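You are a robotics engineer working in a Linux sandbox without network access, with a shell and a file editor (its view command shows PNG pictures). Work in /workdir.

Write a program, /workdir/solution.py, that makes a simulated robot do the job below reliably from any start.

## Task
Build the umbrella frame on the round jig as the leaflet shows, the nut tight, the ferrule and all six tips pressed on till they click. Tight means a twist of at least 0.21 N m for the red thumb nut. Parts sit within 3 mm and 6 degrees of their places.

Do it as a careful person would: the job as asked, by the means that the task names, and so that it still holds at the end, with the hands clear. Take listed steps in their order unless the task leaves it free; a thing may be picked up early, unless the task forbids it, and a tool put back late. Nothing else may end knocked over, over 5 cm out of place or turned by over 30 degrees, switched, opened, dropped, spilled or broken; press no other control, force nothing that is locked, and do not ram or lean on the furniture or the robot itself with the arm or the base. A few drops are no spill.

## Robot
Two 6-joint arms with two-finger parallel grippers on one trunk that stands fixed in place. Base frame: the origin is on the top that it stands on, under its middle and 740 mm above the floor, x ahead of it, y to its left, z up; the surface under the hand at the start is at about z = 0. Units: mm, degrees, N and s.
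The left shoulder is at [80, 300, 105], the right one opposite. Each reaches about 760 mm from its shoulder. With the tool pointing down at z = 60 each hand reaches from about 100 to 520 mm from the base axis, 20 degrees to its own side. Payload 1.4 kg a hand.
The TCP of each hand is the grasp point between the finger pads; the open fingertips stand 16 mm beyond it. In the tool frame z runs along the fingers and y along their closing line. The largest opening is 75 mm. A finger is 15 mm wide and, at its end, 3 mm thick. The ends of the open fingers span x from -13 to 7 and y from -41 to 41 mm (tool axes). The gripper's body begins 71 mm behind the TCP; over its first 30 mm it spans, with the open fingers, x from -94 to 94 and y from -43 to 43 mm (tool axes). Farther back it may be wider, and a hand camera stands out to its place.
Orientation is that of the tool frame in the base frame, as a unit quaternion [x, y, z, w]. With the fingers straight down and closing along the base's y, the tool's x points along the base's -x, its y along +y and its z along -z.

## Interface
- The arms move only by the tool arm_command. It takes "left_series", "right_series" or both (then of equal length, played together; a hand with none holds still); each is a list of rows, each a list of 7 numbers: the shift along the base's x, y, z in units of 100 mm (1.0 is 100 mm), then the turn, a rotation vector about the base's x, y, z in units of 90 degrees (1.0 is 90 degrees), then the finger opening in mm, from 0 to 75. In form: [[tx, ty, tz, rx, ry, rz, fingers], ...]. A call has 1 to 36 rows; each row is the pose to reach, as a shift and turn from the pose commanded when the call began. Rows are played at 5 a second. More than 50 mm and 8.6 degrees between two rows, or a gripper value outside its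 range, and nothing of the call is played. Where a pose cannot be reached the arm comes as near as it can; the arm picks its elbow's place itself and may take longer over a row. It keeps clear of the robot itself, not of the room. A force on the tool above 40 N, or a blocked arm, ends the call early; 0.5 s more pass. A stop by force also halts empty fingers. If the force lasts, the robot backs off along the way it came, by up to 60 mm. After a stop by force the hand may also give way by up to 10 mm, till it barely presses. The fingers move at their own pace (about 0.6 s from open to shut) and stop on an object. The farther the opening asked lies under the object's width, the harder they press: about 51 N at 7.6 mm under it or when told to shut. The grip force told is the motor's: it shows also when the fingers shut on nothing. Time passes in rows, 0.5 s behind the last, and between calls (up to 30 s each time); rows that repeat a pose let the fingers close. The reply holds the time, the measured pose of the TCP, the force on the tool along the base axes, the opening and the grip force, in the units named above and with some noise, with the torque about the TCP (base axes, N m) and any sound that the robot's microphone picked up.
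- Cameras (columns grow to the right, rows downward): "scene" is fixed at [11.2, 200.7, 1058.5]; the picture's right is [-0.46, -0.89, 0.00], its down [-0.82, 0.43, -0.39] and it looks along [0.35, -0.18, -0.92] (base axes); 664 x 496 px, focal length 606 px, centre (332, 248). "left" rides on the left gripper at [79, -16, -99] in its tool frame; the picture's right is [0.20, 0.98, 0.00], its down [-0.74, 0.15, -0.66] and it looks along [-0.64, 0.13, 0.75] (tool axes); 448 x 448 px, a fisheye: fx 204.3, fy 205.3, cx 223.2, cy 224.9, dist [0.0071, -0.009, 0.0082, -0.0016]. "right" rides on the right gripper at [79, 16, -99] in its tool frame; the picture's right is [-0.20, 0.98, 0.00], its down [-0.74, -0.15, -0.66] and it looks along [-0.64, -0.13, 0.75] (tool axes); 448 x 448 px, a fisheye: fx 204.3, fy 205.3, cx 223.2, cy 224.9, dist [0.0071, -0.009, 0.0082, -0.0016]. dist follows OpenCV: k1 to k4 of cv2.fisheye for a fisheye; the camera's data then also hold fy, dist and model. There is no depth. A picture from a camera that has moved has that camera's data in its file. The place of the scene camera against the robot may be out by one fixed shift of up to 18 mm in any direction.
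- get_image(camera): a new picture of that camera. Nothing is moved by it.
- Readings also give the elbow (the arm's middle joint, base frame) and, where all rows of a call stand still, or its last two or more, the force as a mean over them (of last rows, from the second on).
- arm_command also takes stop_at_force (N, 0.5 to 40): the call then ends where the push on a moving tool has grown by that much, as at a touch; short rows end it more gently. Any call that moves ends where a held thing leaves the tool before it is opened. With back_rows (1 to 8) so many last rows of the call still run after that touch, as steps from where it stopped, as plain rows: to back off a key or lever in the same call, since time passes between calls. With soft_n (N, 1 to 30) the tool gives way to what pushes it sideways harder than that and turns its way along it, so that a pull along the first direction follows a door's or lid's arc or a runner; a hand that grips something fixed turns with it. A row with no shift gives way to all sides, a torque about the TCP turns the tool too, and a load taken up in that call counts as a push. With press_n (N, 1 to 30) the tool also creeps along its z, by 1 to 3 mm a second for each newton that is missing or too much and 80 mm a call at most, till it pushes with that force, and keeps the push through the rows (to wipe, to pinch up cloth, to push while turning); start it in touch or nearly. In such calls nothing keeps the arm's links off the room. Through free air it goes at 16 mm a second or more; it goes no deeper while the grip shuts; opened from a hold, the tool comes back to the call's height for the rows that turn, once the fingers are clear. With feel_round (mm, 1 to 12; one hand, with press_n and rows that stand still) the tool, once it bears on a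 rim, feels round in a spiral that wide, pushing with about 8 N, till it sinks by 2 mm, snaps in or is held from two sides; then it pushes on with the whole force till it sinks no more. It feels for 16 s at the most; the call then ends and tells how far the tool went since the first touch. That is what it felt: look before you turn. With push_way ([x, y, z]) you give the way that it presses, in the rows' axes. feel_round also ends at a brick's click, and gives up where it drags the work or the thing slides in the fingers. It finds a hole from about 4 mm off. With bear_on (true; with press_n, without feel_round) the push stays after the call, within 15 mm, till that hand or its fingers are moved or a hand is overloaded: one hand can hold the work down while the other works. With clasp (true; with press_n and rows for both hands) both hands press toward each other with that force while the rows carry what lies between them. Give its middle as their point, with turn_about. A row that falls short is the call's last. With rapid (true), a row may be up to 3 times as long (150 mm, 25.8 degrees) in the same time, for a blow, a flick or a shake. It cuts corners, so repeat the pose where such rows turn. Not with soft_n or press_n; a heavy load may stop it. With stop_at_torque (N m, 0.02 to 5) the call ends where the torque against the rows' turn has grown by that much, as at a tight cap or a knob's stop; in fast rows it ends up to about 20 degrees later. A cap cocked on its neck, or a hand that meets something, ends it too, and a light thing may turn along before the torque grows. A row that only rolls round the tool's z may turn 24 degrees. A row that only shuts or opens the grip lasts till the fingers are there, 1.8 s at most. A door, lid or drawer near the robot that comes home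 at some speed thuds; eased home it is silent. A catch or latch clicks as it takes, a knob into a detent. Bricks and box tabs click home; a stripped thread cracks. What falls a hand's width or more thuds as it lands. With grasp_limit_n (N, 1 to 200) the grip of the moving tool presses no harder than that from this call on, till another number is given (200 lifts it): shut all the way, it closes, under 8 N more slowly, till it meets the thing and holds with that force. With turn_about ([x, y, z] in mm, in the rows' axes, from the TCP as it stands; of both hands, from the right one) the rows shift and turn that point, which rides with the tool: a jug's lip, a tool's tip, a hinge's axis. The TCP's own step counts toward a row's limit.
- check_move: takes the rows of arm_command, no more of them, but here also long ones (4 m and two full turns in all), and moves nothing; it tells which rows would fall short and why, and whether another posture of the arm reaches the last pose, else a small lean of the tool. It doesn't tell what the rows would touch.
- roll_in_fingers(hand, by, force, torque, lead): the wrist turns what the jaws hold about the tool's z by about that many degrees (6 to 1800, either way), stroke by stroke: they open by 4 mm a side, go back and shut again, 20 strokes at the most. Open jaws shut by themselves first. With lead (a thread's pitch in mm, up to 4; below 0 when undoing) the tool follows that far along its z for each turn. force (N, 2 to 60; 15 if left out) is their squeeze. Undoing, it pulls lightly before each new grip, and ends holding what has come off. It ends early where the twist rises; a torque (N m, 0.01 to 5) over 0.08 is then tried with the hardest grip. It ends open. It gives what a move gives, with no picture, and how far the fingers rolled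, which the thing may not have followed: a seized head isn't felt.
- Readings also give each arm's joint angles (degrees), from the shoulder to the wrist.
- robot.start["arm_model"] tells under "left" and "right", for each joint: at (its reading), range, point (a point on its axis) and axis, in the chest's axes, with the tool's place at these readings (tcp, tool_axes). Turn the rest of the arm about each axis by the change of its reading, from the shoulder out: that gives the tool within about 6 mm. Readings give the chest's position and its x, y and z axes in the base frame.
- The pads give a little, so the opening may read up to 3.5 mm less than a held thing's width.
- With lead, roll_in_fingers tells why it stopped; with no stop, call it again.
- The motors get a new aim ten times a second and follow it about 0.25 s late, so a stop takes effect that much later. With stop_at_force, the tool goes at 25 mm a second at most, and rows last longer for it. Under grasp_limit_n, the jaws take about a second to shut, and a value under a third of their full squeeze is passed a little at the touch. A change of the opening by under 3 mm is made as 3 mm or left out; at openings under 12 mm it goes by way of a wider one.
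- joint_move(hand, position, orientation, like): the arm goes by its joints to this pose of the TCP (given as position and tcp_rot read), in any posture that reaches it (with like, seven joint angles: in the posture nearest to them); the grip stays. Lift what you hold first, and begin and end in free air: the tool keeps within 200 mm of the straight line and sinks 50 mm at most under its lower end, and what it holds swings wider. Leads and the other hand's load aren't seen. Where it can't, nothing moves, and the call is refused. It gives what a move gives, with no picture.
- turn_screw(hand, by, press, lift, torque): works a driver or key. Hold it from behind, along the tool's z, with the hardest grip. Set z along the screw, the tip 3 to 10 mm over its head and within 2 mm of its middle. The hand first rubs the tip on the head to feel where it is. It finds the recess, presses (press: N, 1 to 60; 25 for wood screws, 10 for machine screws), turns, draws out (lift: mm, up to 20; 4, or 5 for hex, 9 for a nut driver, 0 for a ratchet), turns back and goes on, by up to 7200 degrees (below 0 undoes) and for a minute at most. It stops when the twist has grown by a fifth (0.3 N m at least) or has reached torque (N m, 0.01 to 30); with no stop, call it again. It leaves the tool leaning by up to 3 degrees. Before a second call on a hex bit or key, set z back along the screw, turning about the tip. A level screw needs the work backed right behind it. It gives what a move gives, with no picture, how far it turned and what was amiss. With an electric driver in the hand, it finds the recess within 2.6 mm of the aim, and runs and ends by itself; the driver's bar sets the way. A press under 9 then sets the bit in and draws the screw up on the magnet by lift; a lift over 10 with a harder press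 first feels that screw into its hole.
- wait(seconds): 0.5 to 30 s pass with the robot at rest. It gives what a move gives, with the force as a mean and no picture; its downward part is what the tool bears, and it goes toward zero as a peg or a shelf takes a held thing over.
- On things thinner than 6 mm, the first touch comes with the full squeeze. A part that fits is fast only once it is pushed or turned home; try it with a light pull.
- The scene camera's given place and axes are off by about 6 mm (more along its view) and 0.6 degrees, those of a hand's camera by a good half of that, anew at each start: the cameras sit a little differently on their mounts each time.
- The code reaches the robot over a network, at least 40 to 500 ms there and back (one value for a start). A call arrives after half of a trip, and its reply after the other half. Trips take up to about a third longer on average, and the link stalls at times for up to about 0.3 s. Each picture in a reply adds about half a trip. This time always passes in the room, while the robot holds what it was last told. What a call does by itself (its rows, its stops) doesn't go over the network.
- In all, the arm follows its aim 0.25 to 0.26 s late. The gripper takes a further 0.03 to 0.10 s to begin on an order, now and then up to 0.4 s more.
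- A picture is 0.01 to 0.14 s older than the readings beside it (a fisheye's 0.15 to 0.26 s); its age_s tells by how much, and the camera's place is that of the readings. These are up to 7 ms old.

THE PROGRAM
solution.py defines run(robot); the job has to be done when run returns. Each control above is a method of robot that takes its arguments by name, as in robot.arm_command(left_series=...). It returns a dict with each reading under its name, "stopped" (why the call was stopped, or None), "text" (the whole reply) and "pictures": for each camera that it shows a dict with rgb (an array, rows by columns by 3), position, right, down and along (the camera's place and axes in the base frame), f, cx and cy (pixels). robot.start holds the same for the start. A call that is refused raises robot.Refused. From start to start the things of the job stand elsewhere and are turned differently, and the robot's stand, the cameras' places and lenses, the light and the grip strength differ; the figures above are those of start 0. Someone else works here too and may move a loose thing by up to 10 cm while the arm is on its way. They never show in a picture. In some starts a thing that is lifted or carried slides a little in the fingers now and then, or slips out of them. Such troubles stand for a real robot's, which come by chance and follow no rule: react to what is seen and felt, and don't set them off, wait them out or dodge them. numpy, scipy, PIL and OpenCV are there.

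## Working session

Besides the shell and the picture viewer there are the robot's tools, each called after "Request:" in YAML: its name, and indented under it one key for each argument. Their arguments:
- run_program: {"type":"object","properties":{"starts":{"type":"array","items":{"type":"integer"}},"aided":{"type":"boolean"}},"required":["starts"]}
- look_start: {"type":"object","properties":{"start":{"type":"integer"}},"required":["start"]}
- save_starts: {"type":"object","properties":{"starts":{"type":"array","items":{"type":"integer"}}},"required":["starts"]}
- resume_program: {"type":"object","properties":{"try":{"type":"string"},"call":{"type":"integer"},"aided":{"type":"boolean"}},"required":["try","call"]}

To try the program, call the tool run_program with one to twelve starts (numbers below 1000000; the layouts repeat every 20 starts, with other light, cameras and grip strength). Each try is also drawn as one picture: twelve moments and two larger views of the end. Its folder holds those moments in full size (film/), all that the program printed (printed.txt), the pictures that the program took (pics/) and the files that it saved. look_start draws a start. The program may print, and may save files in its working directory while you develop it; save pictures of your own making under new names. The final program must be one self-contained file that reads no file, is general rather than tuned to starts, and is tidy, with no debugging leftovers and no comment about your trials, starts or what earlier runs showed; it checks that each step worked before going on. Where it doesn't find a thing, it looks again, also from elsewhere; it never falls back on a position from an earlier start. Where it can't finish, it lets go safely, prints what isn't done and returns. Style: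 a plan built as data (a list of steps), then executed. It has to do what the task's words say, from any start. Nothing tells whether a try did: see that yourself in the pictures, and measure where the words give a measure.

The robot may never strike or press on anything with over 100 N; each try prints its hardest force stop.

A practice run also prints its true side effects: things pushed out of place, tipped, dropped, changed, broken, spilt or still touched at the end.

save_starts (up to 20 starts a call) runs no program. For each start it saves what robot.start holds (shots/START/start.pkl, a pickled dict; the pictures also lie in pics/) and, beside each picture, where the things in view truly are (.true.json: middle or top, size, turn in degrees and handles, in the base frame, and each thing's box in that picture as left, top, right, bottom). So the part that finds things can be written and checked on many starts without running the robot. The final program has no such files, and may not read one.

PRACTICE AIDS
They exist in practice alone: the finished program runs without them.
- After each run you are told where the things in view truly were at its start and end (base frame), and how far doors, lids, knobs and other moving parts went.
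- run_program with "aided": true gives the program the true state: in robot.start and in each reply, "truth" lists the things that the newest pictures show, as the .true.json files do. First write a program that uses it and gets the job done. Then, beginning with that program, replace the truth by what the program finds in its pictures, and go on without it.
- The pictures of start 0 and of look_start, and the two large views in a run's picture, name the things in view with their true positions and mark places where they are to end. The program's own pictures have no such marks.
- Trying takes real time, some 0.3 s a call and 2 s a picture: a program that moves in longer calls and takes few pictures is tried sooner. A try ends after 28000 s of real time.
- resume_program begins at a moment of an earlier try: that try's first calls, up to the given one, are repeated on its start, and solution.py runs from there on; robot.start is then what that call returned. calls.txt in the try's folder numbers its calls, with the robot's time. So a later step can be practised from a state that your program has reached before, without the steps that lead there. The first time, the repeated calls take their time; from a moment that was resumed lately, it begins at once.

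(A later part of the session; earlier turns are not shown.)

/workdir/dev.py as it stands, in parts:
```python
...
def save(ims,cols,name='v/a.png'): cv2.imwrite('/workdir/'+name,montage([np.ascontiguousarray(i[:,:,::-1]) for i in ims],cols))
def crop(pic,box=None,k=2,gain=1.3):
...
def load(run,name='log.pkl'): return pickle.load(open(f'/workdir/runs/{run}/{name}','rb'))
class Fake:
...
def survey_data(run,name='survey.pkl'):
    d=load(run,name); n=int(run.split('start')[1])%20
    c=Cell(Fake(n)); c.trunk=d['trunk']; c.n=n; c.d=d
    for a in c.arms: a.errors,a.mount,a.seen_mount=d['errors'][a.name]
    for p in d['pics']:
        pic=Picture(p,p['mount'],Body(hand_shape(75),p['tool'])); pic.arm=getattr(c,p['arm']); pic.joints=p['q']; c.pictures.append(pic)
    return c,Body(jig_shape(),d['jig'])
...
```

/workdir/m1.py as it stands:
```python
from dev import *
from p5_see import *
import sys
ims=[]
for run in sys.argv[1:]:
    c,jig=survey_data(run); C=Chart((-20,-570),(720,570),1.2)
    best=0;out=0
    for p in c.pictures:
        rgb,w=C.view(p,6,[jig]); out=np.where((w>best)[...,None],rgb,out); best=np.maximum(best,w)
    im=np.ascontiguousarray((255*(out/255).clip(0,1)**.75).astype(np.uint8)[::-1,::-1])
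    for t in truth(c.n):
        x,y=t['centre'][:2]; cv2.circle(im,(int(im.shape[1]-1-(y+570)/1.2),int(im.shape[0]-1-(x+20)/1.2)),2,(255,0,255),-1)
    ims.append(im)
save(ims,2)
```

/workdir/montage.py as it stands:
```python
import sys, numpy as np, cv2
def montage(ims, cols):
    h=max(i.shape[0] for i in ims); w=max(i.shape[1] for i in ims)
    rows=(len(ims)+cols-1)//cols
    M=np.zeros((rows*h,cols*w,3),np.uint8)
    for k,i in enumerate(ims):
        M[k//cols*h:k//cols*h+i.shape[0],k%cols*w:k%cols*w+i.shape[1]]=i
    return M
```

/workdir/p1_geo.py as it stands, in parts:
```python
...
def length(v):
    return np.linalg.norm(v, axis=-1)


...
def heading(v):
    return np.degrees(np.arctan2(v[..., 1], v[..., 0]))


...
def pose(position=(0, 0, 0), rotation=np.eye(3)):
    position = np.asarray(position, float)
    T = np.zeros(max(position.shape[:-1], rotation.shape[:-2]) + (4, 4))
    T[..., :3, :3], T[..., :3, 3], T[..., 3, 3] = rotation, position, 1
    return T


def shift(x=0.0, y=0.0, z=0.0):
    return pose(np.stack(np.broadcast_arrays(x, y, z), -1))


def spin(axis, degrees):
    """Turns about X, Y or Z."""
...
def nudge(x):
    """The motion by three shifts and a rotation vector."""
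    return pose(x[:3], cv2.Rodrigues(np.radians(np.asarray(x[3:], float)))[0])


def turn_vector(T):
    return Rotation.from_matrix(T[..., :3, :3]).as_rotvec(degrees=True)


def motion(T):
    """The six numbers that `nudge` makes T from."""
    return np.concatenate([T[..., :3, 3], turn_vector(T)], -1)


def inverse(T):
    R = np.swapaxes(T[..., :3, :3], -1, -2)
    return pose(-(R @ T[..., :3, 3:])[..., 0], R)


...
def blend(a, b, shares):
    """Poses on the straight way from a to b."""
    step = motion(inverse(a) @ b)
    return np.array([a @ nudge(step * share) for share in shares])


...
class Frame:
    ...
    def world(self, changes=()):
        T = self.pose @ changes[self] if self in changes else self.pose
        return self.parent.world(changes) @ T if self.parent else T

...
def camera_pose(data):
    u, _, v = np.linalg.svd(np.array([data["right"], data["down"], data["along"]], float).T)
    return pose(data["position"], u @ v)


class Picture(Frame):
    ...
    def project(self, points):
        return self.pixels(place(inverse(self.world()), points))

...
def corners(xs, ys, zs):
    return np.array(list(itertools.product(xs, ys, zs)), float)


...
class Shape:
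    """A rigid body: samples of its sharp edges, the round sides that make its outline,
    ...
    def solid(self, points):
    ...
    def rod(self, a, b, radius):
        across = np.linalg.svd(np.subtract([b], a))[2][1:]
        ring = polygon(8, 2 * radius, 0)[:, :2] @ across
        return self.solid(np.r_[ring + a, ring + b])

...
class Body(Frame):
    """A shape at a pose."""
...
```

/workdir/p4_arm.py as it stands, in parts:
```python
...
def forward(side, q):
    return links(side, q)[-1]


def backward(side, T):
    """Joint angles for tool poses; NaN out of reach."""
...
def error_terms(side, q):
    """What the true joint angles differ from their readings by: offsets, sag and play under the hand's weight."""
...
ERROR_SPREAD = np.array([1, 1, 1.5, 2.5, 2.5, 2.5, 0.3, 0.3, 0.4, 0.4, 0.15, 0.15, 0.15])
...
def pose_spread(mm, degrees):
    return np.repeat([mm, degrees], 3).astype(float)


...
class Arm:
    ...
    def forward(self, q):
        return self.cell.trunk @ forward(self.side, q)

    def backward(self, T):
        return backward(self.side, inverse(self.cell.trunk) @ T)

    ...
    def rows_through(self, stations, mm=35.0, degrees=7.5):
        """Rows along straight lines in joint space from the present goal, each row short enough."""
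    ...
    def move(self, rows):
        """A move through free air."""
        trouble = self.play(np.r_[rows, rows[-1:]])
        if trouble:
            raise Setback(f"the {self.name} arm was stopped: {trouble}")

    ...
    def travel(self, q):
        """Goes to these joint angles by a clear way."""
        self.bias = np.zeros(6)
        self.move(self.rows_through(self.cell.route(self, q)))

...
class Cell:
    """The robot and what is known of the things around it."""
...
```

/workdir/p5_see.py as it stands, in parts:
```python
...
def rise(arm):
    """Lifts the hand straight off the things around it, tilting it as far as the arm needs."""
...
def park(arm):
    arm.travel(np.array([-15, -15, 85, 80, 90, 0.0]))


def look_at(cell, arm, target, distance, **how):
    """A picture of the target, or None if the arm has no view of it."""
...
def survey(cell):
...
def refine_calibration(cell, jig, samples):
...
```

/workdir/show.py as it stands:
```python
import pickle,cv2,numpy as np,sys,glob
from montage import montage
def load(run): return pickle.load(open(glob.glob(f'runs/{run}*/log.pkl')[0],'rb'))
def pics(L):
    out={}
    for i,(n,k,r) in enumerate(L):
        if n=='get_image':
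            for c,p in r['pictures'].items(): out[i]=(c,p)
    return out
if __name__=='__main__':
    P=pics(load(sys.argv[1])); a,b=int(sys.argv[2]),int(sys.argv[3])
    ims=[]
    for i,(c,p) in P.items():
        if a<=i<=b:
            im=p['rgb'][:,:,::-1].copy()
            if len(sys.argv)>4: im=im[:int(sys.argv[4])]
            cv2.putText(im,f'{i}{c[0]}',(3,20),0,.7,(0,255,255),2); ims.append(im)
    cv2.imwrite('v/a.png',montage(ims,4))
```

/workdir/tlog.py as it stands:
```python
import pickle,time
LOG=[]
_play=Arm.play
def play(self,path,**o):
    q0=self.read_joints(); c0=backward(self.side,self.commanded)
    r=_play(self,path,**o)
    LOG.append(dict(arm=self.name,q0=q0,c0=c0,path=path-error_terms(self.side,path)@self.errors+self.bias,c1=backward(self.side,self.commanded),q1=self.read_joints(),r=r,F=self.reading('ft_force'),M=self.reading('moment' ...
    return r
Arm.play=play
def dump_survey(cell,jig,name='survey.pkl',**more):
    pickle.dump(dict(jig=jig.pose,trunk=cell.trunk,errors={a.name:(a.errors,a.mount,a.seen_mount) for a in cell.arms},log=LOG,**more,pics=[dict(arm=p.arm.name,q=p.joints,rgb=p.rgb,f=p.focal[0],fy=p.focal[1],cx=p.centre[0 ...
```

View /workdir/v/a.png

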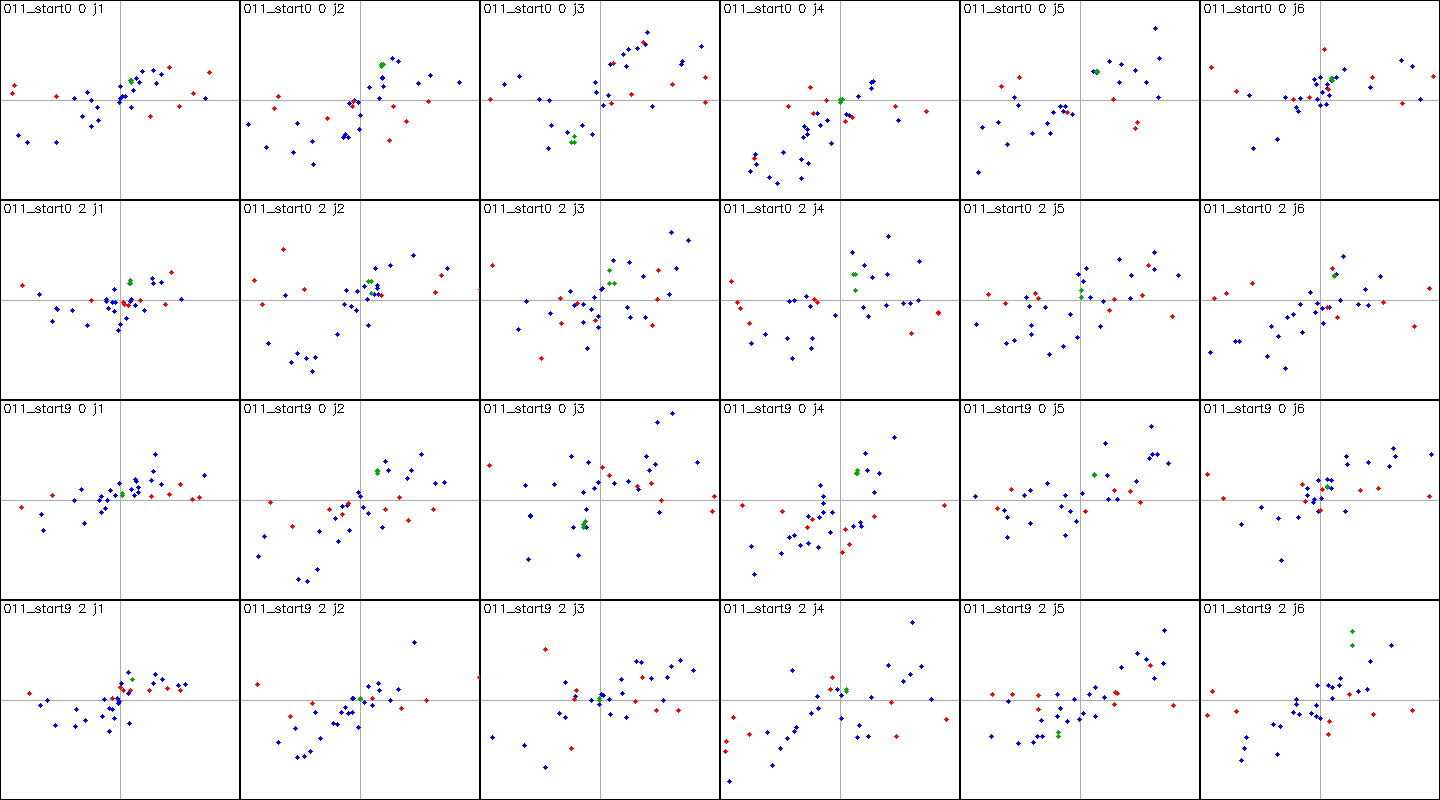

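```bash
cd /workdir; python3 - <<'E'
from dev import *
s=Fake(9).start
print({k:v for k,v in s.items() if k.startswith('right')}); p=s['pictures']['right']; print({k:v for k,v in p.items() if k!='rgb'})
L=[l for l in load('011_start9') if 'i' in l]
R=L[72:108]; q=R[0]['c0']
for l in R: 
    T=forward(1,l['q1']); C=forward(1,l['c1'])
    print(l['i'],'c',l['c1']-q,'dq',l['q1']-l['q0'],'e',l['c1']-l['q1'],(C-T)[:3,3].round(1))
E
```

```text
{'right_position': [398.4, -296.3, 125.1], 'right_tcp_rot': [0.0, 1.0, 0.002, -0.014], 'right_ft_force': [1.8, -0.1, 0.4], 'right_moment': [0.0, 0.03, 0.03], 'right_grip_width': 75.0, 'right_grasp_force': 0.0, 'right_joint angles': [0.4, 26.6, 0.0, 72.0, 83.0, 89.7, 0.5], 'right_elbow': [198.0, -299.0, 341.2]}
{'position': array([ 322.4, -279.8,  226.3]), 'right': array([ 0.2 ,  0.98, -0.  ]), 'down': array([ 0.76, -0.16,  0.64]), 'along': array([ 0.62, -0.13, -0.77]), 'f': 204.3, 'cx': 223.2, 'cy': 224.9, 'fy': 205.3, 'dist': array([ 0.01, -0.01,  0.01, -0.  ]), 'model': 'fisheye', 'age_s': 0.163}
0 c [-0.6   0.3  -0.15 -1.   -0.62 -1.  ] dq [-0.28  0.41  0.12 -0.77 -0.18 -0.53] e [-0.15  0.08  0.   -0.61 -0.06 -0.45] [2.6 0.7 0.6]
1 c [-0.    0.45  0.85 -1.3  -1.66 -0.4 ] dq [ 0.26  0.1   0.71 -0.67 -0.83  0.14] e [ 0.19  0.13  0.29 -0.24 -0.27  0.01] [-1.2  1.7 -2.1]
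2 c [-1.    0.3   0.25 -1.91 -1.35 -0.25] dq [-0.62  0.18 -0.34 -0.35  0.14  0.07] e [-0.19 -0.21  0.03 -0.49 -0.1   0.09] [1.7 0.3 2. ]
3 c [-0.7  -0.3   0.54 -2.01 -0.73 -0.1 ] dq [ 0.06 -0.59  0.46 -0.82  0.28  0.13] e [ 0.05 -0.22 -0.13  0.22  0.25  0.11] [-0.4 -0.8  1.7]
4 c [-1.3   0.3   0.24 -2.01 -1.04 -0.7 ] dq [-0.35  0.38 -0.56  0.5  -0.07 -0.29] e [-0.2  -0.    0.13 -0.28  0.01 -0.2 ] [ 1.5 -0.7 -0.3]
5 c [-2.    0.15  0.39 -2.01  0.   -0.4 ] dq [-0.9  -0.05  0.23 -0.3   0.77 -0.01] e [-0.01 -0.1   0.05  0.02  0.27  0.11] [ 0.2 -0.8  0.2]
6 c [-2.   -0.45 -0.61 -1.01 -0.15 -0.25] dq [ 0.01 -0.27 -0.61  0.77  0.07  0.1 ] e [-0.01 -0.42 -0.34  0.25  0.04  0.16] [-0.5 -0.5  4.2]
7 c [-2.   -1.05 -1.61 -1.62 -0.78 -0.4 ] dq [ 0.02 -0.7  -1.06 -0.26 -0.26  0.15] e [-0.03 -0.32 -0.28 -0.1  -0.32 -0.14] [-0.   0.8  4. ]
8 c [-2.   -0.05 -2.01 -0.61  0.26 -0.55] dq [-0.04  0.25 -0.17  0.33  0.37 -0.29] e [ 0.01  0.43 -0.5   0.58  0.35  0.  ] [ 0.6 -0.7 -0.7]
9 c [-2.   -1.05 -2.01 -0.31 -0.36 -0.85] dq [-0.11 -0.47 -0.4   0.69 -0.32 -0.26] e [ 0.12 -0.1  -0.1   0.19  0.04 -0.03] [-0.9  0.1  0.8]
10 c [-2.   -0.9  -2.    0.29 -0.2  -1.15] dq [ 0.3   0.08 -0.09  0.66  0.32 -0.24] e [-0.18 -0.02 -0.01  0.14 -0.12 -0.1 ] [ 0.1 -1.  -0.1]
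11 c [-1.   -1.49 -2.    1.29 -0.36 -2.  ] dq [ 0.71 -0.23  0.03  1.13 -0.16 -0.58] e [ 0.12 -0.39 -0.03  0.01 -0.12 -0.37] [-1.1  0.2  2.5]
12 c [-0.7  -1.19 -1.7   1.9  -0.05 -1.  ] dq [ 0.29 -0.1   0.11  0.35  0.09  0.34] e [0.13 0.01 0.16 0.26 0.09 0.29] [-1.5 -0.3 -1.5]
13 c [-0.1  -1.04 -1.4   2.   -0.67 -0.7 ] dq [ 0.62  0.2   0.17  0.63 -0.26  0.51] e [ 0.11 -0.04  0.29 -0.27 -0.27  0.08] [-0.9  1.2 -1. ]
14 c [-0.4  -0.89 -0.8   1.7  -1.3  -1.7 ] dq [-0.2   0.01  0.64 -0.33 -0.89 -0.64] e [ 0.01  0.1   0.25 -0.24 -0.01 -0.28] [ 0.4  0.2 -1.7]
15 c [-1.4  -1.49 -0.2   1.4  -0.98 -2.  ] dq [-0.95 -0.21  0.68 -0.33  0.29 -0.4 ] e [-0.04 -0.29  0.17 -0.21  0.02 -0.18] [ 0.1 -0.5  1. ]
16 c [-1.25 -1.99 -0.8   2.    0.06 -1.85] dq [-0.09 -0.35 -0.3   0.37  0.53 -0.15] e [ 0.2  -0.43 -0.13  0.02  0.52  0.11] [-0.3 -0.5  3.3]
17 c [-2.   -1.84 -0.65  2.    0.37 -2.  ] dq [-0.47 -0.1  -0.02 -0.01  0.54  0.01] e [-0.07 -0.18  0.04  0.03  0.3  -0.04] [ 0.4 -1.4  0.8]
18 c [-2.   -1.99 -0.05  1.7   1.   -2.01] dq [ 0.06 -0.16  0.47 -0.21  0.77  0.08] e [-0.14 -0.18  0.16 -0.06  0.16 -0.13] [ 0.5 -1.4  0.2]
19 c [-2.   -1.99  0.95  1.1   0.68 -1.4 ] dq [ 0.1  -0.12  0.95 -0.37  0.01  0.41] e [-0.24 -0.06  0.22 -0.29 -0.16  0.07] [ 0.9 -0.5 -0.5]
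20 c [-1.85 -1.69  1.25  1.4   0.84 -2.  ] dq [-0.01  0.17  0.24  0.16  0.14 -0.13] e [-0.07  0.07  0.28 -0.14 -0.15 -0.41] [ 0.1 -0.4 -1.9]
21 c [-2.   -1.99  1.1   0.8   0.21 -1.7 ] dq [-0.1  -0.13  0.24 -0.38 -0.45  0.  ] e [-0.13 -0.1  -0.11 -0.36 -0.33 -0.1 ] [1.1 1.1 1.9]
22 c [-2.   -1.99  1.25  1.4   0.06 -1.85] dq [-0.06 -0.    0.01  0.43 -0.33 -0.14] e [-0.06 -0.09  0.04 -0.19 -0.15 -0.11] [0.4 0.3 0.7]
23 c [-1.4  -1.99  2.01  1.56 -0.26 -0.85] dq [ 0.38 -0.1   0.8  -0.11 -0.19  0.48] e [ 0.15  0.01 -0.01  0.08 -0.27  0.41] [-1.5  1.4 -0.2]
24 c [-1.4  -1.99  2.01  1.56 -0.26 -0.85] dq [0. 0. 0. 0. 0. 0.] e [ 0.15  0.01 -0.01  0.08 -0.27  0.41] [-1.5  1.4 -0.2]
25 c [-1.4  -1.99  2.01  1.56 -0.26 -0.85] dq [0. 0. 0. 0. 0. 0.] e [ 0.15  0.01 -0.01  0.08 -0.27  0.41] [-1.5  1.4 -0.2]
26 c [-1.4  -1.99  2.01  1.56 -0.26 -0.85] dq [-0.    0.01 -0.02  0.02 -0.03 -0.1 ] e [ 0.15  0.    0.01  0.06 -0.24  0.51] [-1.5  1.4 -0.2]
27 c [0.87 0.8  0.43 0.36 0.46 0.15] dq [ 2.13  2.86 -1.87 -0.88  0.42  1.51] e [ 0.3  -0.07  0.3  -0.26  0.05  0.01] [-1.2  1.3 -0.9]
28 c [ 0.58  0.   -0.55 -0.82  0.85  0.51] dq [-0.08 -0.75 -1.06 -1.05  0.39  0.33] e [ 0.09 -0.12  0.38 -0.38  0.05  0.04] [-0.2  0.5 -0.9]
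29 c [-0.65  0.64 -0.4   0.27 -0.3  -0.57] dq [-1.18  0.58  0.36  0.98 -1.13 -0.95] e [ 0.05 -0.06  0.17 -0.28  0.04 -0.09] [ 0.3  0.4 -0.2]
30 c [-0.65 -0.86 -0.86 -0.87 -0.85  0.67] dq [-0.02 -1.6  -0.36 -1.11 -0.55  1.23] e [ 0.07  0.04  0.07 -0.31  0.03 -0.08] [ 0.6  0.9 -0.1]
31 c [ 0.04 -0.74  0.05  0.08 -0.01 -0.59] dq [ 0.68  0.14  1.05  0.66  0.62 -1.4 ] e [ 0.07  0.01 -0.08 -0.02  0.26  0.07] [0.4 0.  0.4]
32 c [-0.13  0.74 -0.23  0.01  0.9  -0.54] dq [-0.11  1.32  0.   -0.26  1.2   0.28] e [ 0.01  0.17 -0.36  0.17 -0.04 -0.16] [0.5 0.5 0.9]
33 c [ 0.45 -0.03  0.57 -0.28  0.09 -0.26] dq [ 0.51 -0.57  0.46 -0.2  -0.89  0.37] e [ 0.08 -0.03 -0.01  0.08  0.04 -0.26] [-0.4 -0.   0.1]
34 c [0.73 0.83 0.27 0.97 0.48 0.66] dq [ 0.29  0.84 -0.32  1.48  0.47  0.77] e [ 0.07 -0.    0.   -0.15 -0.04 -0.11] [0.1 0.7 0.3]
35 c [ 0.79 -0.45  0.97 -0.22 -0.   -0.64] dq [ 0.06 -1.41  0.78 -1.2  -0.45 -1.29] e [ 0.07  0.12 -0.08 -0.13 -0.07 -0.11] [0.3 1.  0. ]
```

```bash
cd /workdir; python3 - <<'E'
from dev import *
L=load('008_start18'); print(type(L),len(L)); print(L[3].keys() if isinstance(L[3],dict) else [type(x) for x in L[3]])
E
cat show.py | head -30; python3 -c "
import pickle; O=pickle.load(open('/workdir/old/kin1.pkl','rb')); print(O.keys()); print(O['008_start18','left'][0].keys())"; cat runs/010_start9/pics/*003*.json | head -c 1500; ls runs/010_start9/pics | head -5
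```

```text
<class 'list'> 239
[<class 'str'>, <class 'dict'>, <class 'dict'>]
import pickle,cv2,numpy as np,sys,glob
from montage import montage
def load(run): return pickle.load(open(glob.glob(f'runs/{run}*/log.pkl')[0],'rb'))
def pics(L):
    out={}
    for i,(n,k,r) in enumerate(L):
        if n=='get_image':
            for c,p in r['pictures'].items(): out[i]=(c,p)
    return out
if __name__=='__main__':
    P=pics(load(sys.argv[1])); a,b=int(sys.argv[2]),int(sys.argv[3])
    ims=[]
    for i,(c,p) in P.items():
        if a<=i<=b:
            im=p['rgb'][:,:,::-1].copy()
            if len(sys.argv)>4: im=im[:int(sys.argv[4])]
            cv2.putText(im,f'{i}{c[0]}',(3,20),0,.7,(0,255,255),2); ims.append(im)
    cv2.imwrite('v/a.png',montage(ims,4))
dict_keys([('008_start0', 'left'), ('008_start0', 'right'), ('008_start18', 'left'), ('008_start18', 'right')])
dict_keys(['i', 'q', 'tool', 'given', 'T', 'cov', 'm', 'mount'])
000_left.json
000_left.png
000_right.json
000_right.png
000_scene.jsoncat: 'runs/010_start9/pics/*003*.json': No such file or directory
```

```bash
cd /workdir; python3 - <<'E'
from dev import *
from p5_see import *
O=pickle.load(open('old/kin1.pkl','rb'))
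for run in ('008_start0','008_start18'):
  L=load(run)
  for h,side in (('left',-1),('right',1)):
    rows=[]
    for r in O[run,h]:
        i=r['i']; pic=L[i][2]['pictures'][h]
        j=max(k for k in range(i) if L[k][0]=='arm_command'); rep=L[j][2]
        T=pose(rep[h+'_position'],Rotation.from_quat(rep[h+'_tcp_rot']).as_matrix()); qj=np.delete(rep[h+'_joint angles'],2)
        rows.append((T,qj,camera_pose(pic),r['T'],r['m']))
    T,QJ,C,S,M=(np.array(c) for c in zip(*rows))
    d=backward(side,T)-QJ; print(run,h,len(d),'pose-joints',d.mean(0),d.std(0))
    m=motion(inverse(T)@C); m0=inverse(T[0])@C[0]; print('  cam vs pose',motion(inverse(m0)@inverse(T)@C).std(0),' cam vs joints',motion(inverse(m0)@inverse(forward(side,QJ))@C).std(0))
    mm=m0@nudge(motion(inverse(m0)@inverse(T)@C).mean(0))
    S[:,:3,3]*=1.024; ok=M>.8
    for name,Q in (('pose',backward(side,T)),('joints',QJ),('cam',backward(side,C@inverse(mm))),('mean',(QJ+backward(side,T))/2)):
        q=Q[ok]; terms=error_terms(side,q); cams=inverse(S[ok]); W=C[ok][0]@S[ok][0]
        def res(x): return np.r_[(motion(inverse(W@nudge(x[:6])@cams)@forward(side,q+terms@(x[12:]*ERROR_SPREAD))@mm@nudge(x[6:12]))/pose_spread(.5,.12)).ravel(),x[6:]*.3]
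        r=least_squares(res,np.zeros(25),loss='soft_l1',f_scale=2); print('   ',name,ok.sum(),r.fun[:6*ok.sum()].reshape(-1,6).std(0)*pose_spread(.5,.12))
print(pic['position'].tolist(),pic['right'].tolist(), rep['text'][:900])
E
```

```text
008_start0 left 65 pose-joints [-0.   -0.01 -0.01  0.    0.   -0.  ] [0.03 0.06 0.09 0.07 0.06 0.06]
  cam vs pose [0.45 0.3  0.3  0.08 0.06 0.05]  cam vs joints [0.46 0.32 0.33 0.06 0.05 0.04]
    pose 25 [0.41 0.51 0.5  0.09 0.09 0.06]
    joints 25 [0.4  0.55 0.54 0.07 0.08 0.07]
    cam 25 [0.4  0.47 0.53 0.07 0.08 0.07]
    mean 25 [0.4  0.53 0.51 0.08 0.08 0.06]
008_start0 right 65 pose-joints [-0.    0.   -0.01  0.02  0.    0.02] [0.05 0.06 0.08 0.08 0.06 0.06]
  cam vs pose [0.23 0.26 0.23 0.07 0.06 0.04]  cam vs joints [0.22 0.26 0.21 0.08 0.05 0.04]
    pose 49 [0.49 0.25 0.29 0.07 0.1  0.07]
    joints 49 [0.5  0.26 0.26 0.07 0.09 0.07]
    cam 49 [0.46 0.22 0.27 0.05 0.09 0.07]
    mean 49 [0.48 0.23 0.26 0.06 0.09 0.07]
008_start18 left 35 pose-joints [-0.01  0.    0.01  0.   -0.    0.01] [0.05 0.07 0.07 0.06 0.06 0.06]
  cam vs pose [0.48 0.55 0.44 0.06 0.06 0.05]  cam vs joints [0.48 0.5  0.43 0.06 0.05 0.04]
    pose 27 [0.33 0.49 0.42 0.1  0.1  0.11]
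    joints 27 [0.31 0.51 0.46 0.1  0.09 0.12]
    cam 27 [0.33 0.49 0.37 0.09 0.09 0.11]
    mean 27 [0.31 0.49 0.43 0.09 0.09 0.11]
008_start18 right 35 pose-joints [ 0.    0.02 -0.03  0.03  0.   -0.  ] [0.05 0.07 0.1  0.09 0.07 0.07]
  cam vs pose [0.27 0.26 0.26 0.06 0.05 0.05]  cam vs joints [0.25 0.27 0.28 0.06 0.05 0.04]
    pose 27 [0.45 0.44 0.48 0.08 0.11 0.1 ]
    joints 27 [0.52 0.49 0.54 0.09 0.12 0.1 ]
    cam 27 [0.45 0.45 0.46 0.07 0.1  0.09]
    mean 27 [0.47 0.46 0.5  0.08 0.11 0.1 ]
[266.0, -45.3, 237.8] [-0.6023, 0.7921, 0.0993] clock: 371.1
left_position: [228.7, 400.7, 186.0]
left_tcp_rot: [-0.261, 0.963, 0.018, 0.068]
left_ft_force: [-0.1, 0.7, -1.4]
left_mean force: [-0.06, 0.25, -0.28]
left_moment: [0.01, 0.01, -0.02]
left_grip_width: 75.0
left_grasp_force: 0.2
left_joint angles: [-30.8, -12.4, 0.0, 100.7, 83.6, 89.8, -0.6]
left_elbow: [27.9, 280.9, 363.0]
right_position: [356.4, 29.3, 186.7]
right_tcp_rot: [-0.391, 0.889, 0.1, 0.219]
right_ft_force: [0.1, 1.1, 1.2]
right_mean force: [0.59, 0.11, -0.27]
right_moment: [0.02, 0.02, -0.02]
right_grip_width: 75.0
right_grasp_force: 0.0
right_joint angles: [47.9, 24.3, 0.0, 62.3, 65.5, 89.8, 0.4]
right_elbow: [146.1, -204.0, 346.1]
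right joints allow a turn about the tool's z of: [120.0, -120.0]
chest position: [-0.1, 0.1, 105.0]
chest axes: [[1.0, 0.0, 0.0], [0.0, 1.0, 0.0], [0.0, 0.0, 1.0]]
```

```bash
cd /workdir; cat > t4.py <<'E'
def run(robot):
    cell=Cell(robot); rng=np.random.default_rng(1); out=[]
    for arm in cell.arms: rise(arm); park(arm)
    alt=lambda n:(-1.)**np.arange(n)[:,None]
    for arm in cell.arms:
        for i in range(30):
            P=np.array([330,-arm.side*60,200.])+rng.uniform(-25,25,3)*[1,1,.4]
            T=pose(P)@spin(Z,heading(P-arm.shoulder)+rng.uniform(-20,20))@spin(Y,180-35)
            q=arm.backward(T)
            if i==0: arm.travel(q)
            else: arm.move(arm.rows_through([q]))
            err=lambda G:(arm.hand.pose-G)[:3,3].tolist()+turn_vector(arm.hand.pose@inverse(G)).tolist()
            rec=[err(T)]
            A=(.5,.8)[i%2]
            arm.play(np.r_[q+np.linspace(A,.1,12)[:,None]*alt(12),[q]]); rec.append(err(T))
            G=shift(z=-6)@T; rows=arm.backward(blend(T,G,np.arange(1,9)/8)); mode=(i//2)%5
            d=rows[-1]-q
            if mode==1: rows=rows+.25*np.clip(d/.15,-1,1)
            if mode==2: rows=rows+.25*alt(8)
            if mode==3: rows=rows+.4*alt(8)
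            if mode==4: rows=rows+np.linspace(.6,.15,8)[:,None]*alt(8)
            arm.play(np.r_[rows,arm.backward(G)[None]] if mode>1 else np.r_[rows,rows[-1:]]); rec.append(err(G))
            out.append((arm.name,A,mode,np.array(rec)))
        park(arm)
    pickle.dump(out,open('log.pkl','wb'))
E
ALARM=600 ./build.sh p1_geo.py p2_fit.py p3_models.py p4_arm.py p5_see.py tlog.py t4.py
```

```text
(no output)
```

Request:
run_program:
  starts: [0,9]

```text
start 0: the program ran to its end; ended at 501 s after 186 calls; force stops 0; side effects: none; picture: runs/012_start0/film.png
truly, at the start (base frame, mm): umbrella shaft middle [473.0, 346.0, 81.0], turned -92.0 degrees; black runner middle [571.0, 433.0, 16.0], turned -175.0 degrees; cream spacer middle [139.0, 198.0, 10.0], turned 159.0 degrees; white crown middle [288.0, 211.0, 8.0], turned -165.0 degrees; black rib middle [367.0, -299.0, 20.0], turned 109.0 degrees; black rib middle [404.0, -290.0, 20.0], turned 109.0 degrees; black rib middle [441.0, -280.0, 20.0], turned 109.0 degrees; black rib middle [475.0, -262.0, 20.0], turned 109.0 degrees; black rib middle [512.0, -253.0, 20.0], turned 109.0 degrees; black rib middle [549.0, -244.0, 20.0], turned 109.0 degrees; black cover middle [184.0, 13.0, 4.0], turned -19.0 degrees; blue washer middle [481.0, -116.0, 4.0], turned -67.0 degrees; yellow tip middle [473.0, 301.0, 16.0], turned -92.0 degrees; yellow tip middle [471.0, 268.0, 16.0], turned -92.0 degrees; yellow tip middle [470.0, 235.0, 16.0], turned -92.0 degrees; yellow tip middle [469.0, 202.0, 16.0], turned -92.0 degrees
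truly, at the end (base frame, mm): umbrella shaft middle [473.0, 346.0, 81.0], turned -92.0 degrees; black runner middle [571.0, 433.0, 16.0], turned -175.0 degrees; cream spacer middle [139.0, 198.0, 10.0], turned 159.0 degrees; white crown middle [288.0, 211.0, 8.0], turned -165.0 degrees; black rib middle [367.0, -299.0, 20.0], turned 109.0 degrees; black rib middle [404.0, -290.0, 20.0], turned 109.0 degrees; black rib middle [441.0, -280.0, 20.0], turned 109.0 degrees; black rib middle [475.0, -262.0, 20.0], turned 109.0 degrees; black rib middle [512.0, -253.0, 20.0], turned 109.0 degrees; black rib middle [549.0, -244.0, 20.0], turned 109.0 degrees; black cover middle [184.0, 13.0, 4.0], turned -19.0 degrees; blue washer middle [481.0, -116.0, 4.0], turned -67.0 degrees; yellow tip middle [473.0, 301.0, 16.0], turned -92.0 degrees; yellow tip middle [471.0, 268.0, 16.0], turned -92.0 degrees; yellow tip middle [470.0, 235.0, 16.0], turned -92.0 degrees; yellow tip middle [469.0, 202.0, 16.0], turned -92.0 degrees

start 9: the program ran to its end; ended at 445 s after 186 calls; force stops 0; side effects: none; picture: runs/012_start9/film.png
truly, at the start (base frame, mm): umbrella shaft middle [450.0, 328.0, 81.0], turned -90.0 degrees; black runner middle [168.0, -178.0, 16.0], turned 56.0 degrees; cream spacer middle [281.0, 242.0, 10.0], turned 117.0 degrees; white crown middle [151.0, 38.0, 8.0], turned 75.0 degrees; black rib middle [159.0, -440.0, 20.0], turned 106.0 degrees; black rib middle [196.0, -432.0, 20.0], turned 106.0 degrees; black rib middle [233.0, -425.0, 20.0], turned 106.0 degrees; black rib middle [268.0, -409.0, 20.0], turned 106.0 degrees; black rib middle [306.0, -402.0, 20.0], turned 106.0 degrees; black rib middle [343.0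, -394.0, 20.0], turned 106.0 degrees; black cover middle [349.0, 229.0, 4.0], turned -129.0 degrees; blue washer middle [226.0, 167.0, 4.0], turned -110.0 degrees; yellow tip middle [451.0, 283.0, 16.0], turned -90.0 degrees; yellow tip middle [451.0, 250.0, 16.0], turned -90.0 degrees; yellow tip middle [451.0, 217.0, 16.0], turned -90.0 degrees; yellow tip middle [451.0, 184.0, 16.0], turned -90.0 degrees
truly, at the end (base frame, mm): umbrella shaft middle [450.0, 328.0, 81.0], turned -90.0 degrees; black runner middle [168.0, -178.0, 16.0], turned 56.0 degrees; cream spacer middle [281.0, 242.0, 10.0], turned 117.0 degrees; white crown middle [151.0, 38.0, 8.0], turned 75.0 degrees; black rib middle [159.0, -440.0, 20.0], turned 106.0 degrees; black rib middle [196.0, -432.0, 20.0], turned 106.0 degrees; black rib middle [233.0, -425.0, 20.0], turned 106.0 degrees; black rib middle [268.0, -409.0, 20.0], turned 106.0 degrees; black rib middle [306.0, -402.0, 20.0], turned 106.0 degrees; black rib middle [343.0, -394.0, 20.0], turned 106.0 degrees; black cover middle [349.0, 229.0, 4.0], turned -129.0 degrees; blue washer middle [226.0, 167.0, 4.0], turned -110.0 degrees; yellow tip middle [451.0, 283.0, 16.0], turned -90.0 degrees; yellow tip middle [451.0, 250.0, 16.0], turned -90.0 degrees; yellow tip middle [451.0, 217.0, 16.0], turned -90.0 degrees; yellow tip middle [451.0, 184.0, 16.0], turned -90.0 degrees
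```

```bash
cd /workdir; python3 - <<'E'
from dev import *
O=[(r,)+o for r in ('012_start0','012_start9') for o in load(r)]
R=np.array([o[4] for o in O]); A=np.array([o[2] for o in O]); M=np.array([o[3] for o in O])
print('arrive',np.sqrt((R[:,0]**2).mean(0)))
for g in range(4): print('group mean',R[30*g:30*g+30,1].mean(0))
R=(R.reshape(4,30,3,6)-R.reshape(4,30,3,6)[:,:,1].mean(1)[:,None,None]).reshape(-1,3,6)
for a in (.5,.8): print('dither',a,R[A==a,1].std(0))
for m in range(5): print('mode',m,'rms',np.sqrt((R[M==m,2]**2).mean(0)),'change',np.sqrt(((R[M==m,2]-R[M==m,1])**2).mean(0)))
E
```

```text
arrive [1.26 1.17 1.31 0.19 0.21 0.28]
group mean [ 0.39 -0.13 -0.16  0.09  0.06 -0.04]
group mean [ 0.46  0.17 -0.28 -0.02  0.12  0.01]
group mean [ 0.27 -0.22 -0.48  0.09  0.06 -0.04]
group mean [ 0.18  0.26 -0.42 -0.08  0.17  0.02]
dither 0.5 [0.51 0.49 0.58 0.09 0.1  0.09]
dither 0.8 [0.5  0.56 0.72 0.08 0.11 0.12]
mode 0 rms [0.38 0.49 0.52 0.14 0.19 0.09] change [0.43 0.45 0.78 0.16 0.22 0.09]
mode 1 rms [0.41 0.54 0.59 0.15 0.14 0.1 ] change [0.49 0.55 0.72 0.17 0.17 0.1 ]
mode 2 rms [0.52 0.7  0.85 0.13 0.15 0.11] change [0.63 0.68 0.99 0.16 0.18 0.11]
mode 3 rms [0.61 0.82 0.89 0.15 0.17 0.16] change [0.75 0.74 1.17 0.17 0.22 0.16]
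mode 4 rms [0.5  0.62 0.68 0.11 0.12 0.11] change [0.52 0.65 1.07 0.14 0.15 0.12]
```

```bash
cd /workdir; export OMP_NUM_THREADS=1; rm -f v/a.png; python3 m1.py 010_start9
```

```text
(no output)
```

View /workdir/v/a.png

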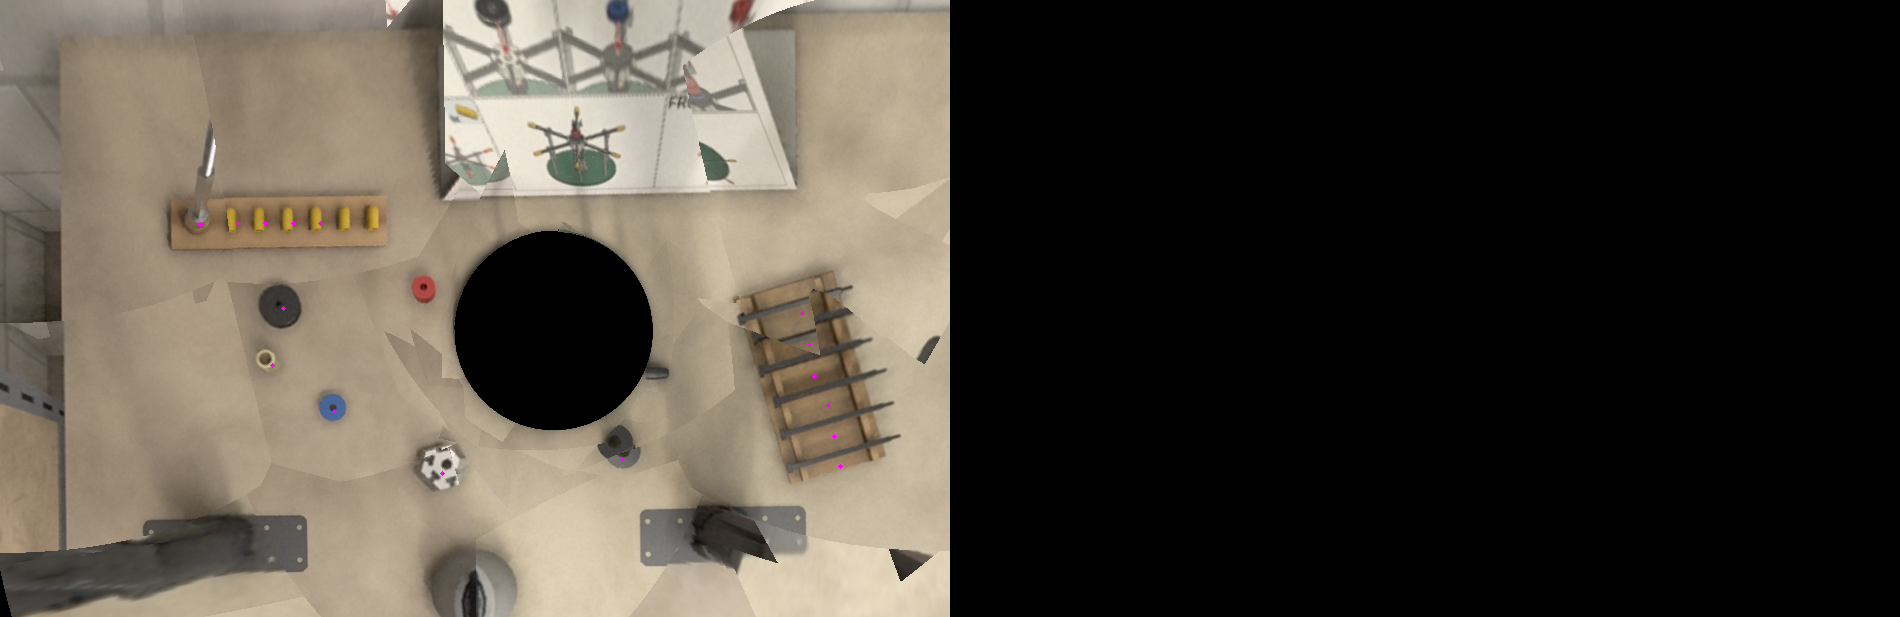

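```bash
cd /workdir; cat > t4.py <<'E'
def run(robot):
    cv2.setNumThreads(1)
    cell=Cell(robot); jig,samples,unknown=survey(cell); refine_calibration(cell,jig,samples)
    cell.bodies.remove(unknown)
    s=Shape().solid(corners((-20,800),(-800,800),(0,16))).rod((455,330,0),(455,330,155),10).rod((170,-178,0),(170,-178,32),20)
    s.solid(np.r_[corners((490,800),(-400,60),(0,)),corners((600,800),(-400,60),(300,))])
    cell.bodies+=[jig,Body(s,np.eye(4))]; tags=[]
    T={'left':[('shaft_top',455,330,130),('shaft_foot',455,330,45),('tips',455,200,16),('cover',352,232,4),('spacer',285,248,10),('washer',229,169,4),('nut',372,60,6),('crown',153,40,8)],
       'right':[('runner',170,-178,16),('ferrule',272,-217,8),('rib_head',215,-370,20),('rib_peg',250,-485,20),('rib_mid',268,-409,20),('boss',322,-95,40)]}
    for arm in cell.arms:
        for name,*P in T[arm.name]:
            for turn,el in ((0,85),(-70,50),(0,35),(70,50)):
                try: p=look_at(cell,arm,P,125,elevation=el,turn=turn)
                except Setback as e: print(name,e); p=None
                if p: tags.append((name,P,len(cell.pictures)-1))
        park(arm)
    dump_survey(cell,jig,tags=tags)
E
ALARM=900 ./build.sh p1_geo.py p2_fit.py p3_models.py p4_arm.py p5_see.py tlog.py t4.py
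```

```text
(no output)
```

Request:
run_program:
  starts: [9]

```text
start 9: the program ran to its end; ended at 295 s after 160 calls; force stops 0; side effects: none; picture: runs/013_start9/film.png
truly, at the start (base frame, mm): umbrella shaft middle [450.0, 328.0, 81.0], turned -90.0 degrees; black runner middle [168.0, -178.0, 16.0], turned 56.0 degrees; cream spacer middle [281.0, 242.0, 10.0], turned 117.0 degrees; white crown middle [151.0, 38.0, 8.0], turned 75.0 degrees; black rib middle [159.0, -440.0, 20.0], turned 106.0 degrees; black rib middle [196.0, -432.0, 20.0], turned 106.0 degrees; black rib middle [233.0, -425.0, 20.0], turned 106.0 degrees; black rib middle [268.0, -409.0, 20.0], turned 106.0 degrees; black rib middle [306.0, -402.0, 20.0], turned 106.0 degrees; black rib middle [343.0, -394.0, 20.0], turned 106.0 degrees; black cover middle [349.0, 229.0, 4.0], turned -129.0 degrees; blue washer middle [226.0, 167.0, 4.0], turned -110.0 degrees; yellow tip middle [451.0, 283.0, 16.0], turned -90.0 degrees; yellow tip middle [451.0, 250.0, 16.0], turned -90.0 degrees; yellow tip middle [451.0, 217.0, 16.0], turned -90.0 degrees; yellow tip middle [451.0, 184.0, 16.0], turned -90.0 degrees
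truly, at the end (base frame, mm): umbrella shaft middle [450.0, 328.0, 81.0], turned -90.0 degrees; black runner middle [168.0, -178.0, 16.0], turned 56.0 degrees; cream spacer middle [281.0, 242.0, 10.0], turned 117.0 degrees; white crown middle [151.0, 38.0, 8.0], turned 75.0 degrees; black rib middle [159.0, -440.0, 20.0], turned 106.0 degrees; black rib middle [196.0, -432.0, 20.0], turned 106.0 degrees; black rib middle [233.0, -425.0, 20.0], turned 106.0 degrees; black rib middle [268.0, -409.0, 20.0], turned 106.0 degrees; black rib middle [306.0, -402.0, 20.0], turned 106.0 degrees; black rib middle [343.0, -394.0, 20.0], turned 106.0 degrees; black cover middle [349.0, 229.0, 4.0], turned -129.0 degrees; blue washer middle [226.0, 167.0, 4.0], turned -110.0 degrees; yellow tip middle [451.0, 283.0, 16.0], turned -90.0 degrees; yellow tip middle [451.0, 250.0, 16.0], turned -90.0 degrees; yellow tip middle [451.0, 217.0, 16.0], turned -90.0 degrees; yellow tip middle [451.0, 184.0, 16.0], turned -90.0 degrees
runner the right arm was stopped: row 11 (row 11: the arm would meet the robot's body; short by 9.0 mm and 7.0 degrees)
runner the right arm was stopped: row 1 (row 1: the arm would meet the robot's body; short by 14.0 mm and 3.0 degrees)
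ferrule the right arm was stopped: row 1 (row 1: the arm would meet the robot's body; short by 16.0 mm and 5.0 degrees)
rib_head the right arm was stopped: row 9 (row 9: the arm would meet the robot's body; short by 5.0 mm and 6.0 degrees)
```

```bash
cd /workdir; cat > m2.py <<'E'
from dev import *
import sys
c,jig=survey_data('013_start9'); ims=[]
for name,P,i in c.d['tags']:
    if name in sys.argv[1:]:
        p=c.pictures[i]; u=p.project(np.array(P,float)); d=length(p.world()[:3,3]-P); h=204/d*{'crown':40,'cover':36,'shaft_top':45,'shaft_foot':50,'tips':45,'runner':34}.get(name,28)
        im,_=crop(p,(*(u-h),*(u+h)),330/(2*h),1.7 if name in('runner','cover','ferrule') or 'rib' in name else 1.1); cv2.putText(im,f'{i} {d:.0f}',(3,16),0,.5,(255,255,0)); ims.append(im)
save(ims,4)
E
rm -f v/a.png; python3 m2.py runner cover crown spacer
```

```text
(no output)
```

View /workdir/v/a.png

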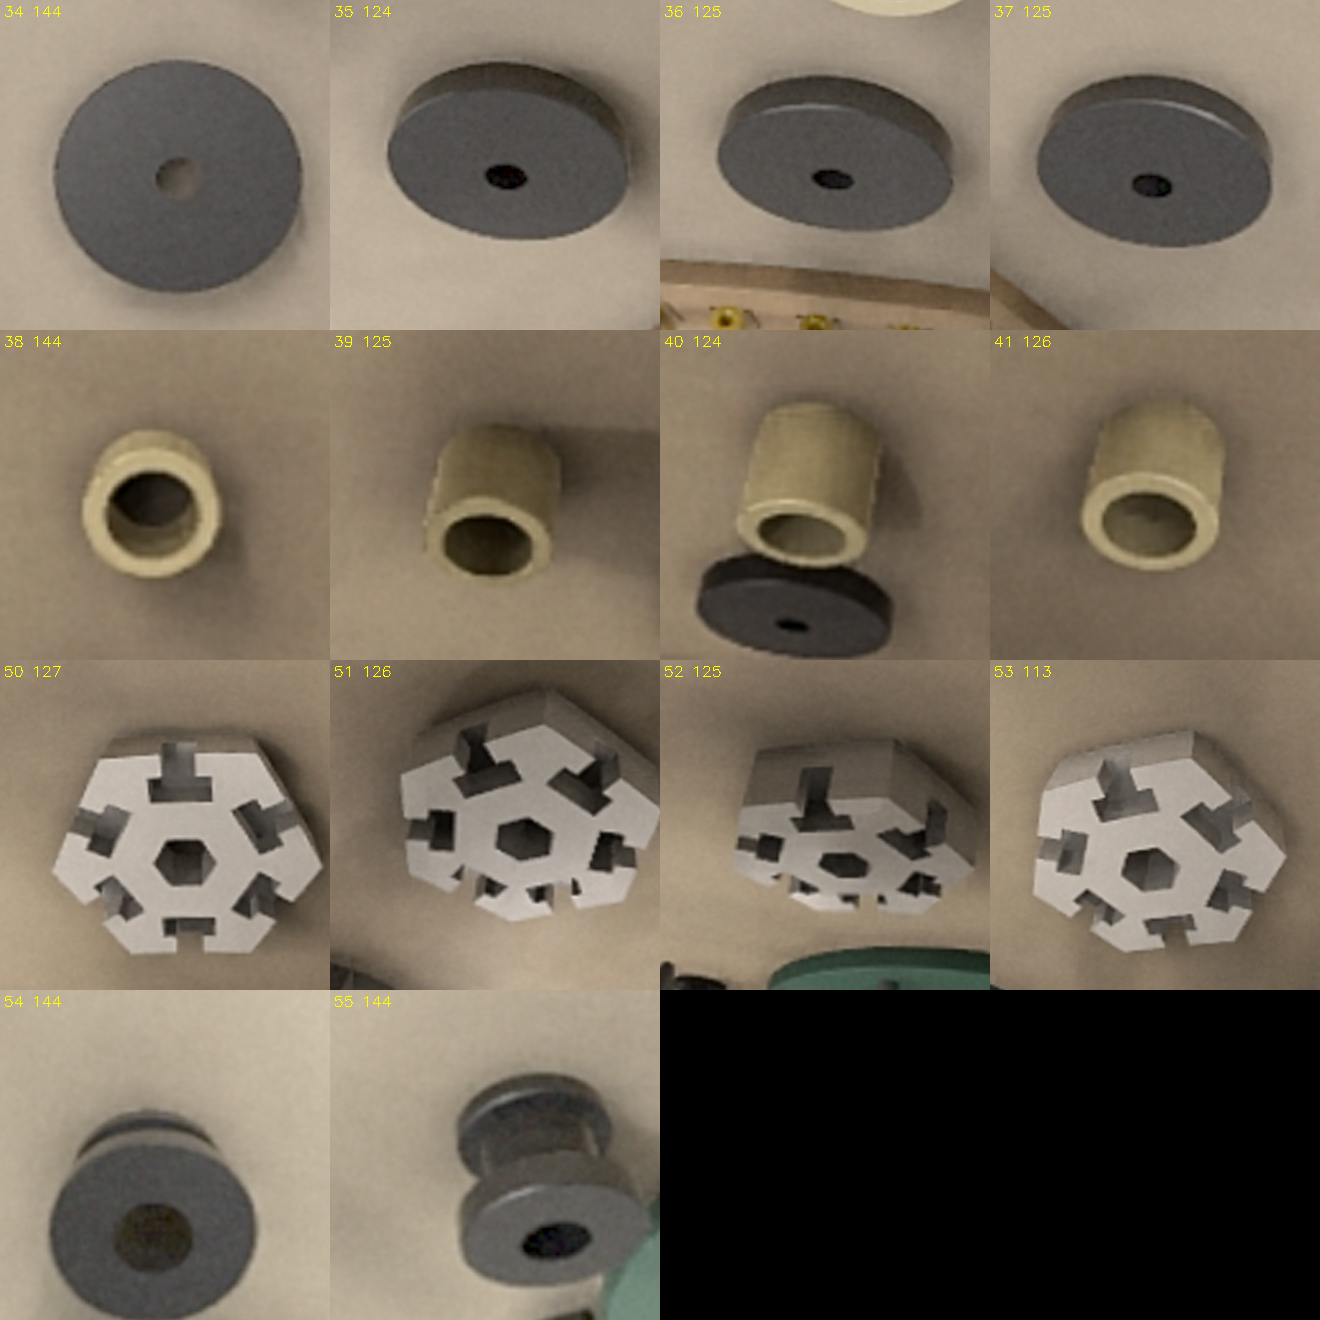

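```bash
cd /workdir; rm -f v/a.png; python3 m2.py shaft_top shaft_foot tips nut boss
```

```text
(no output)
```

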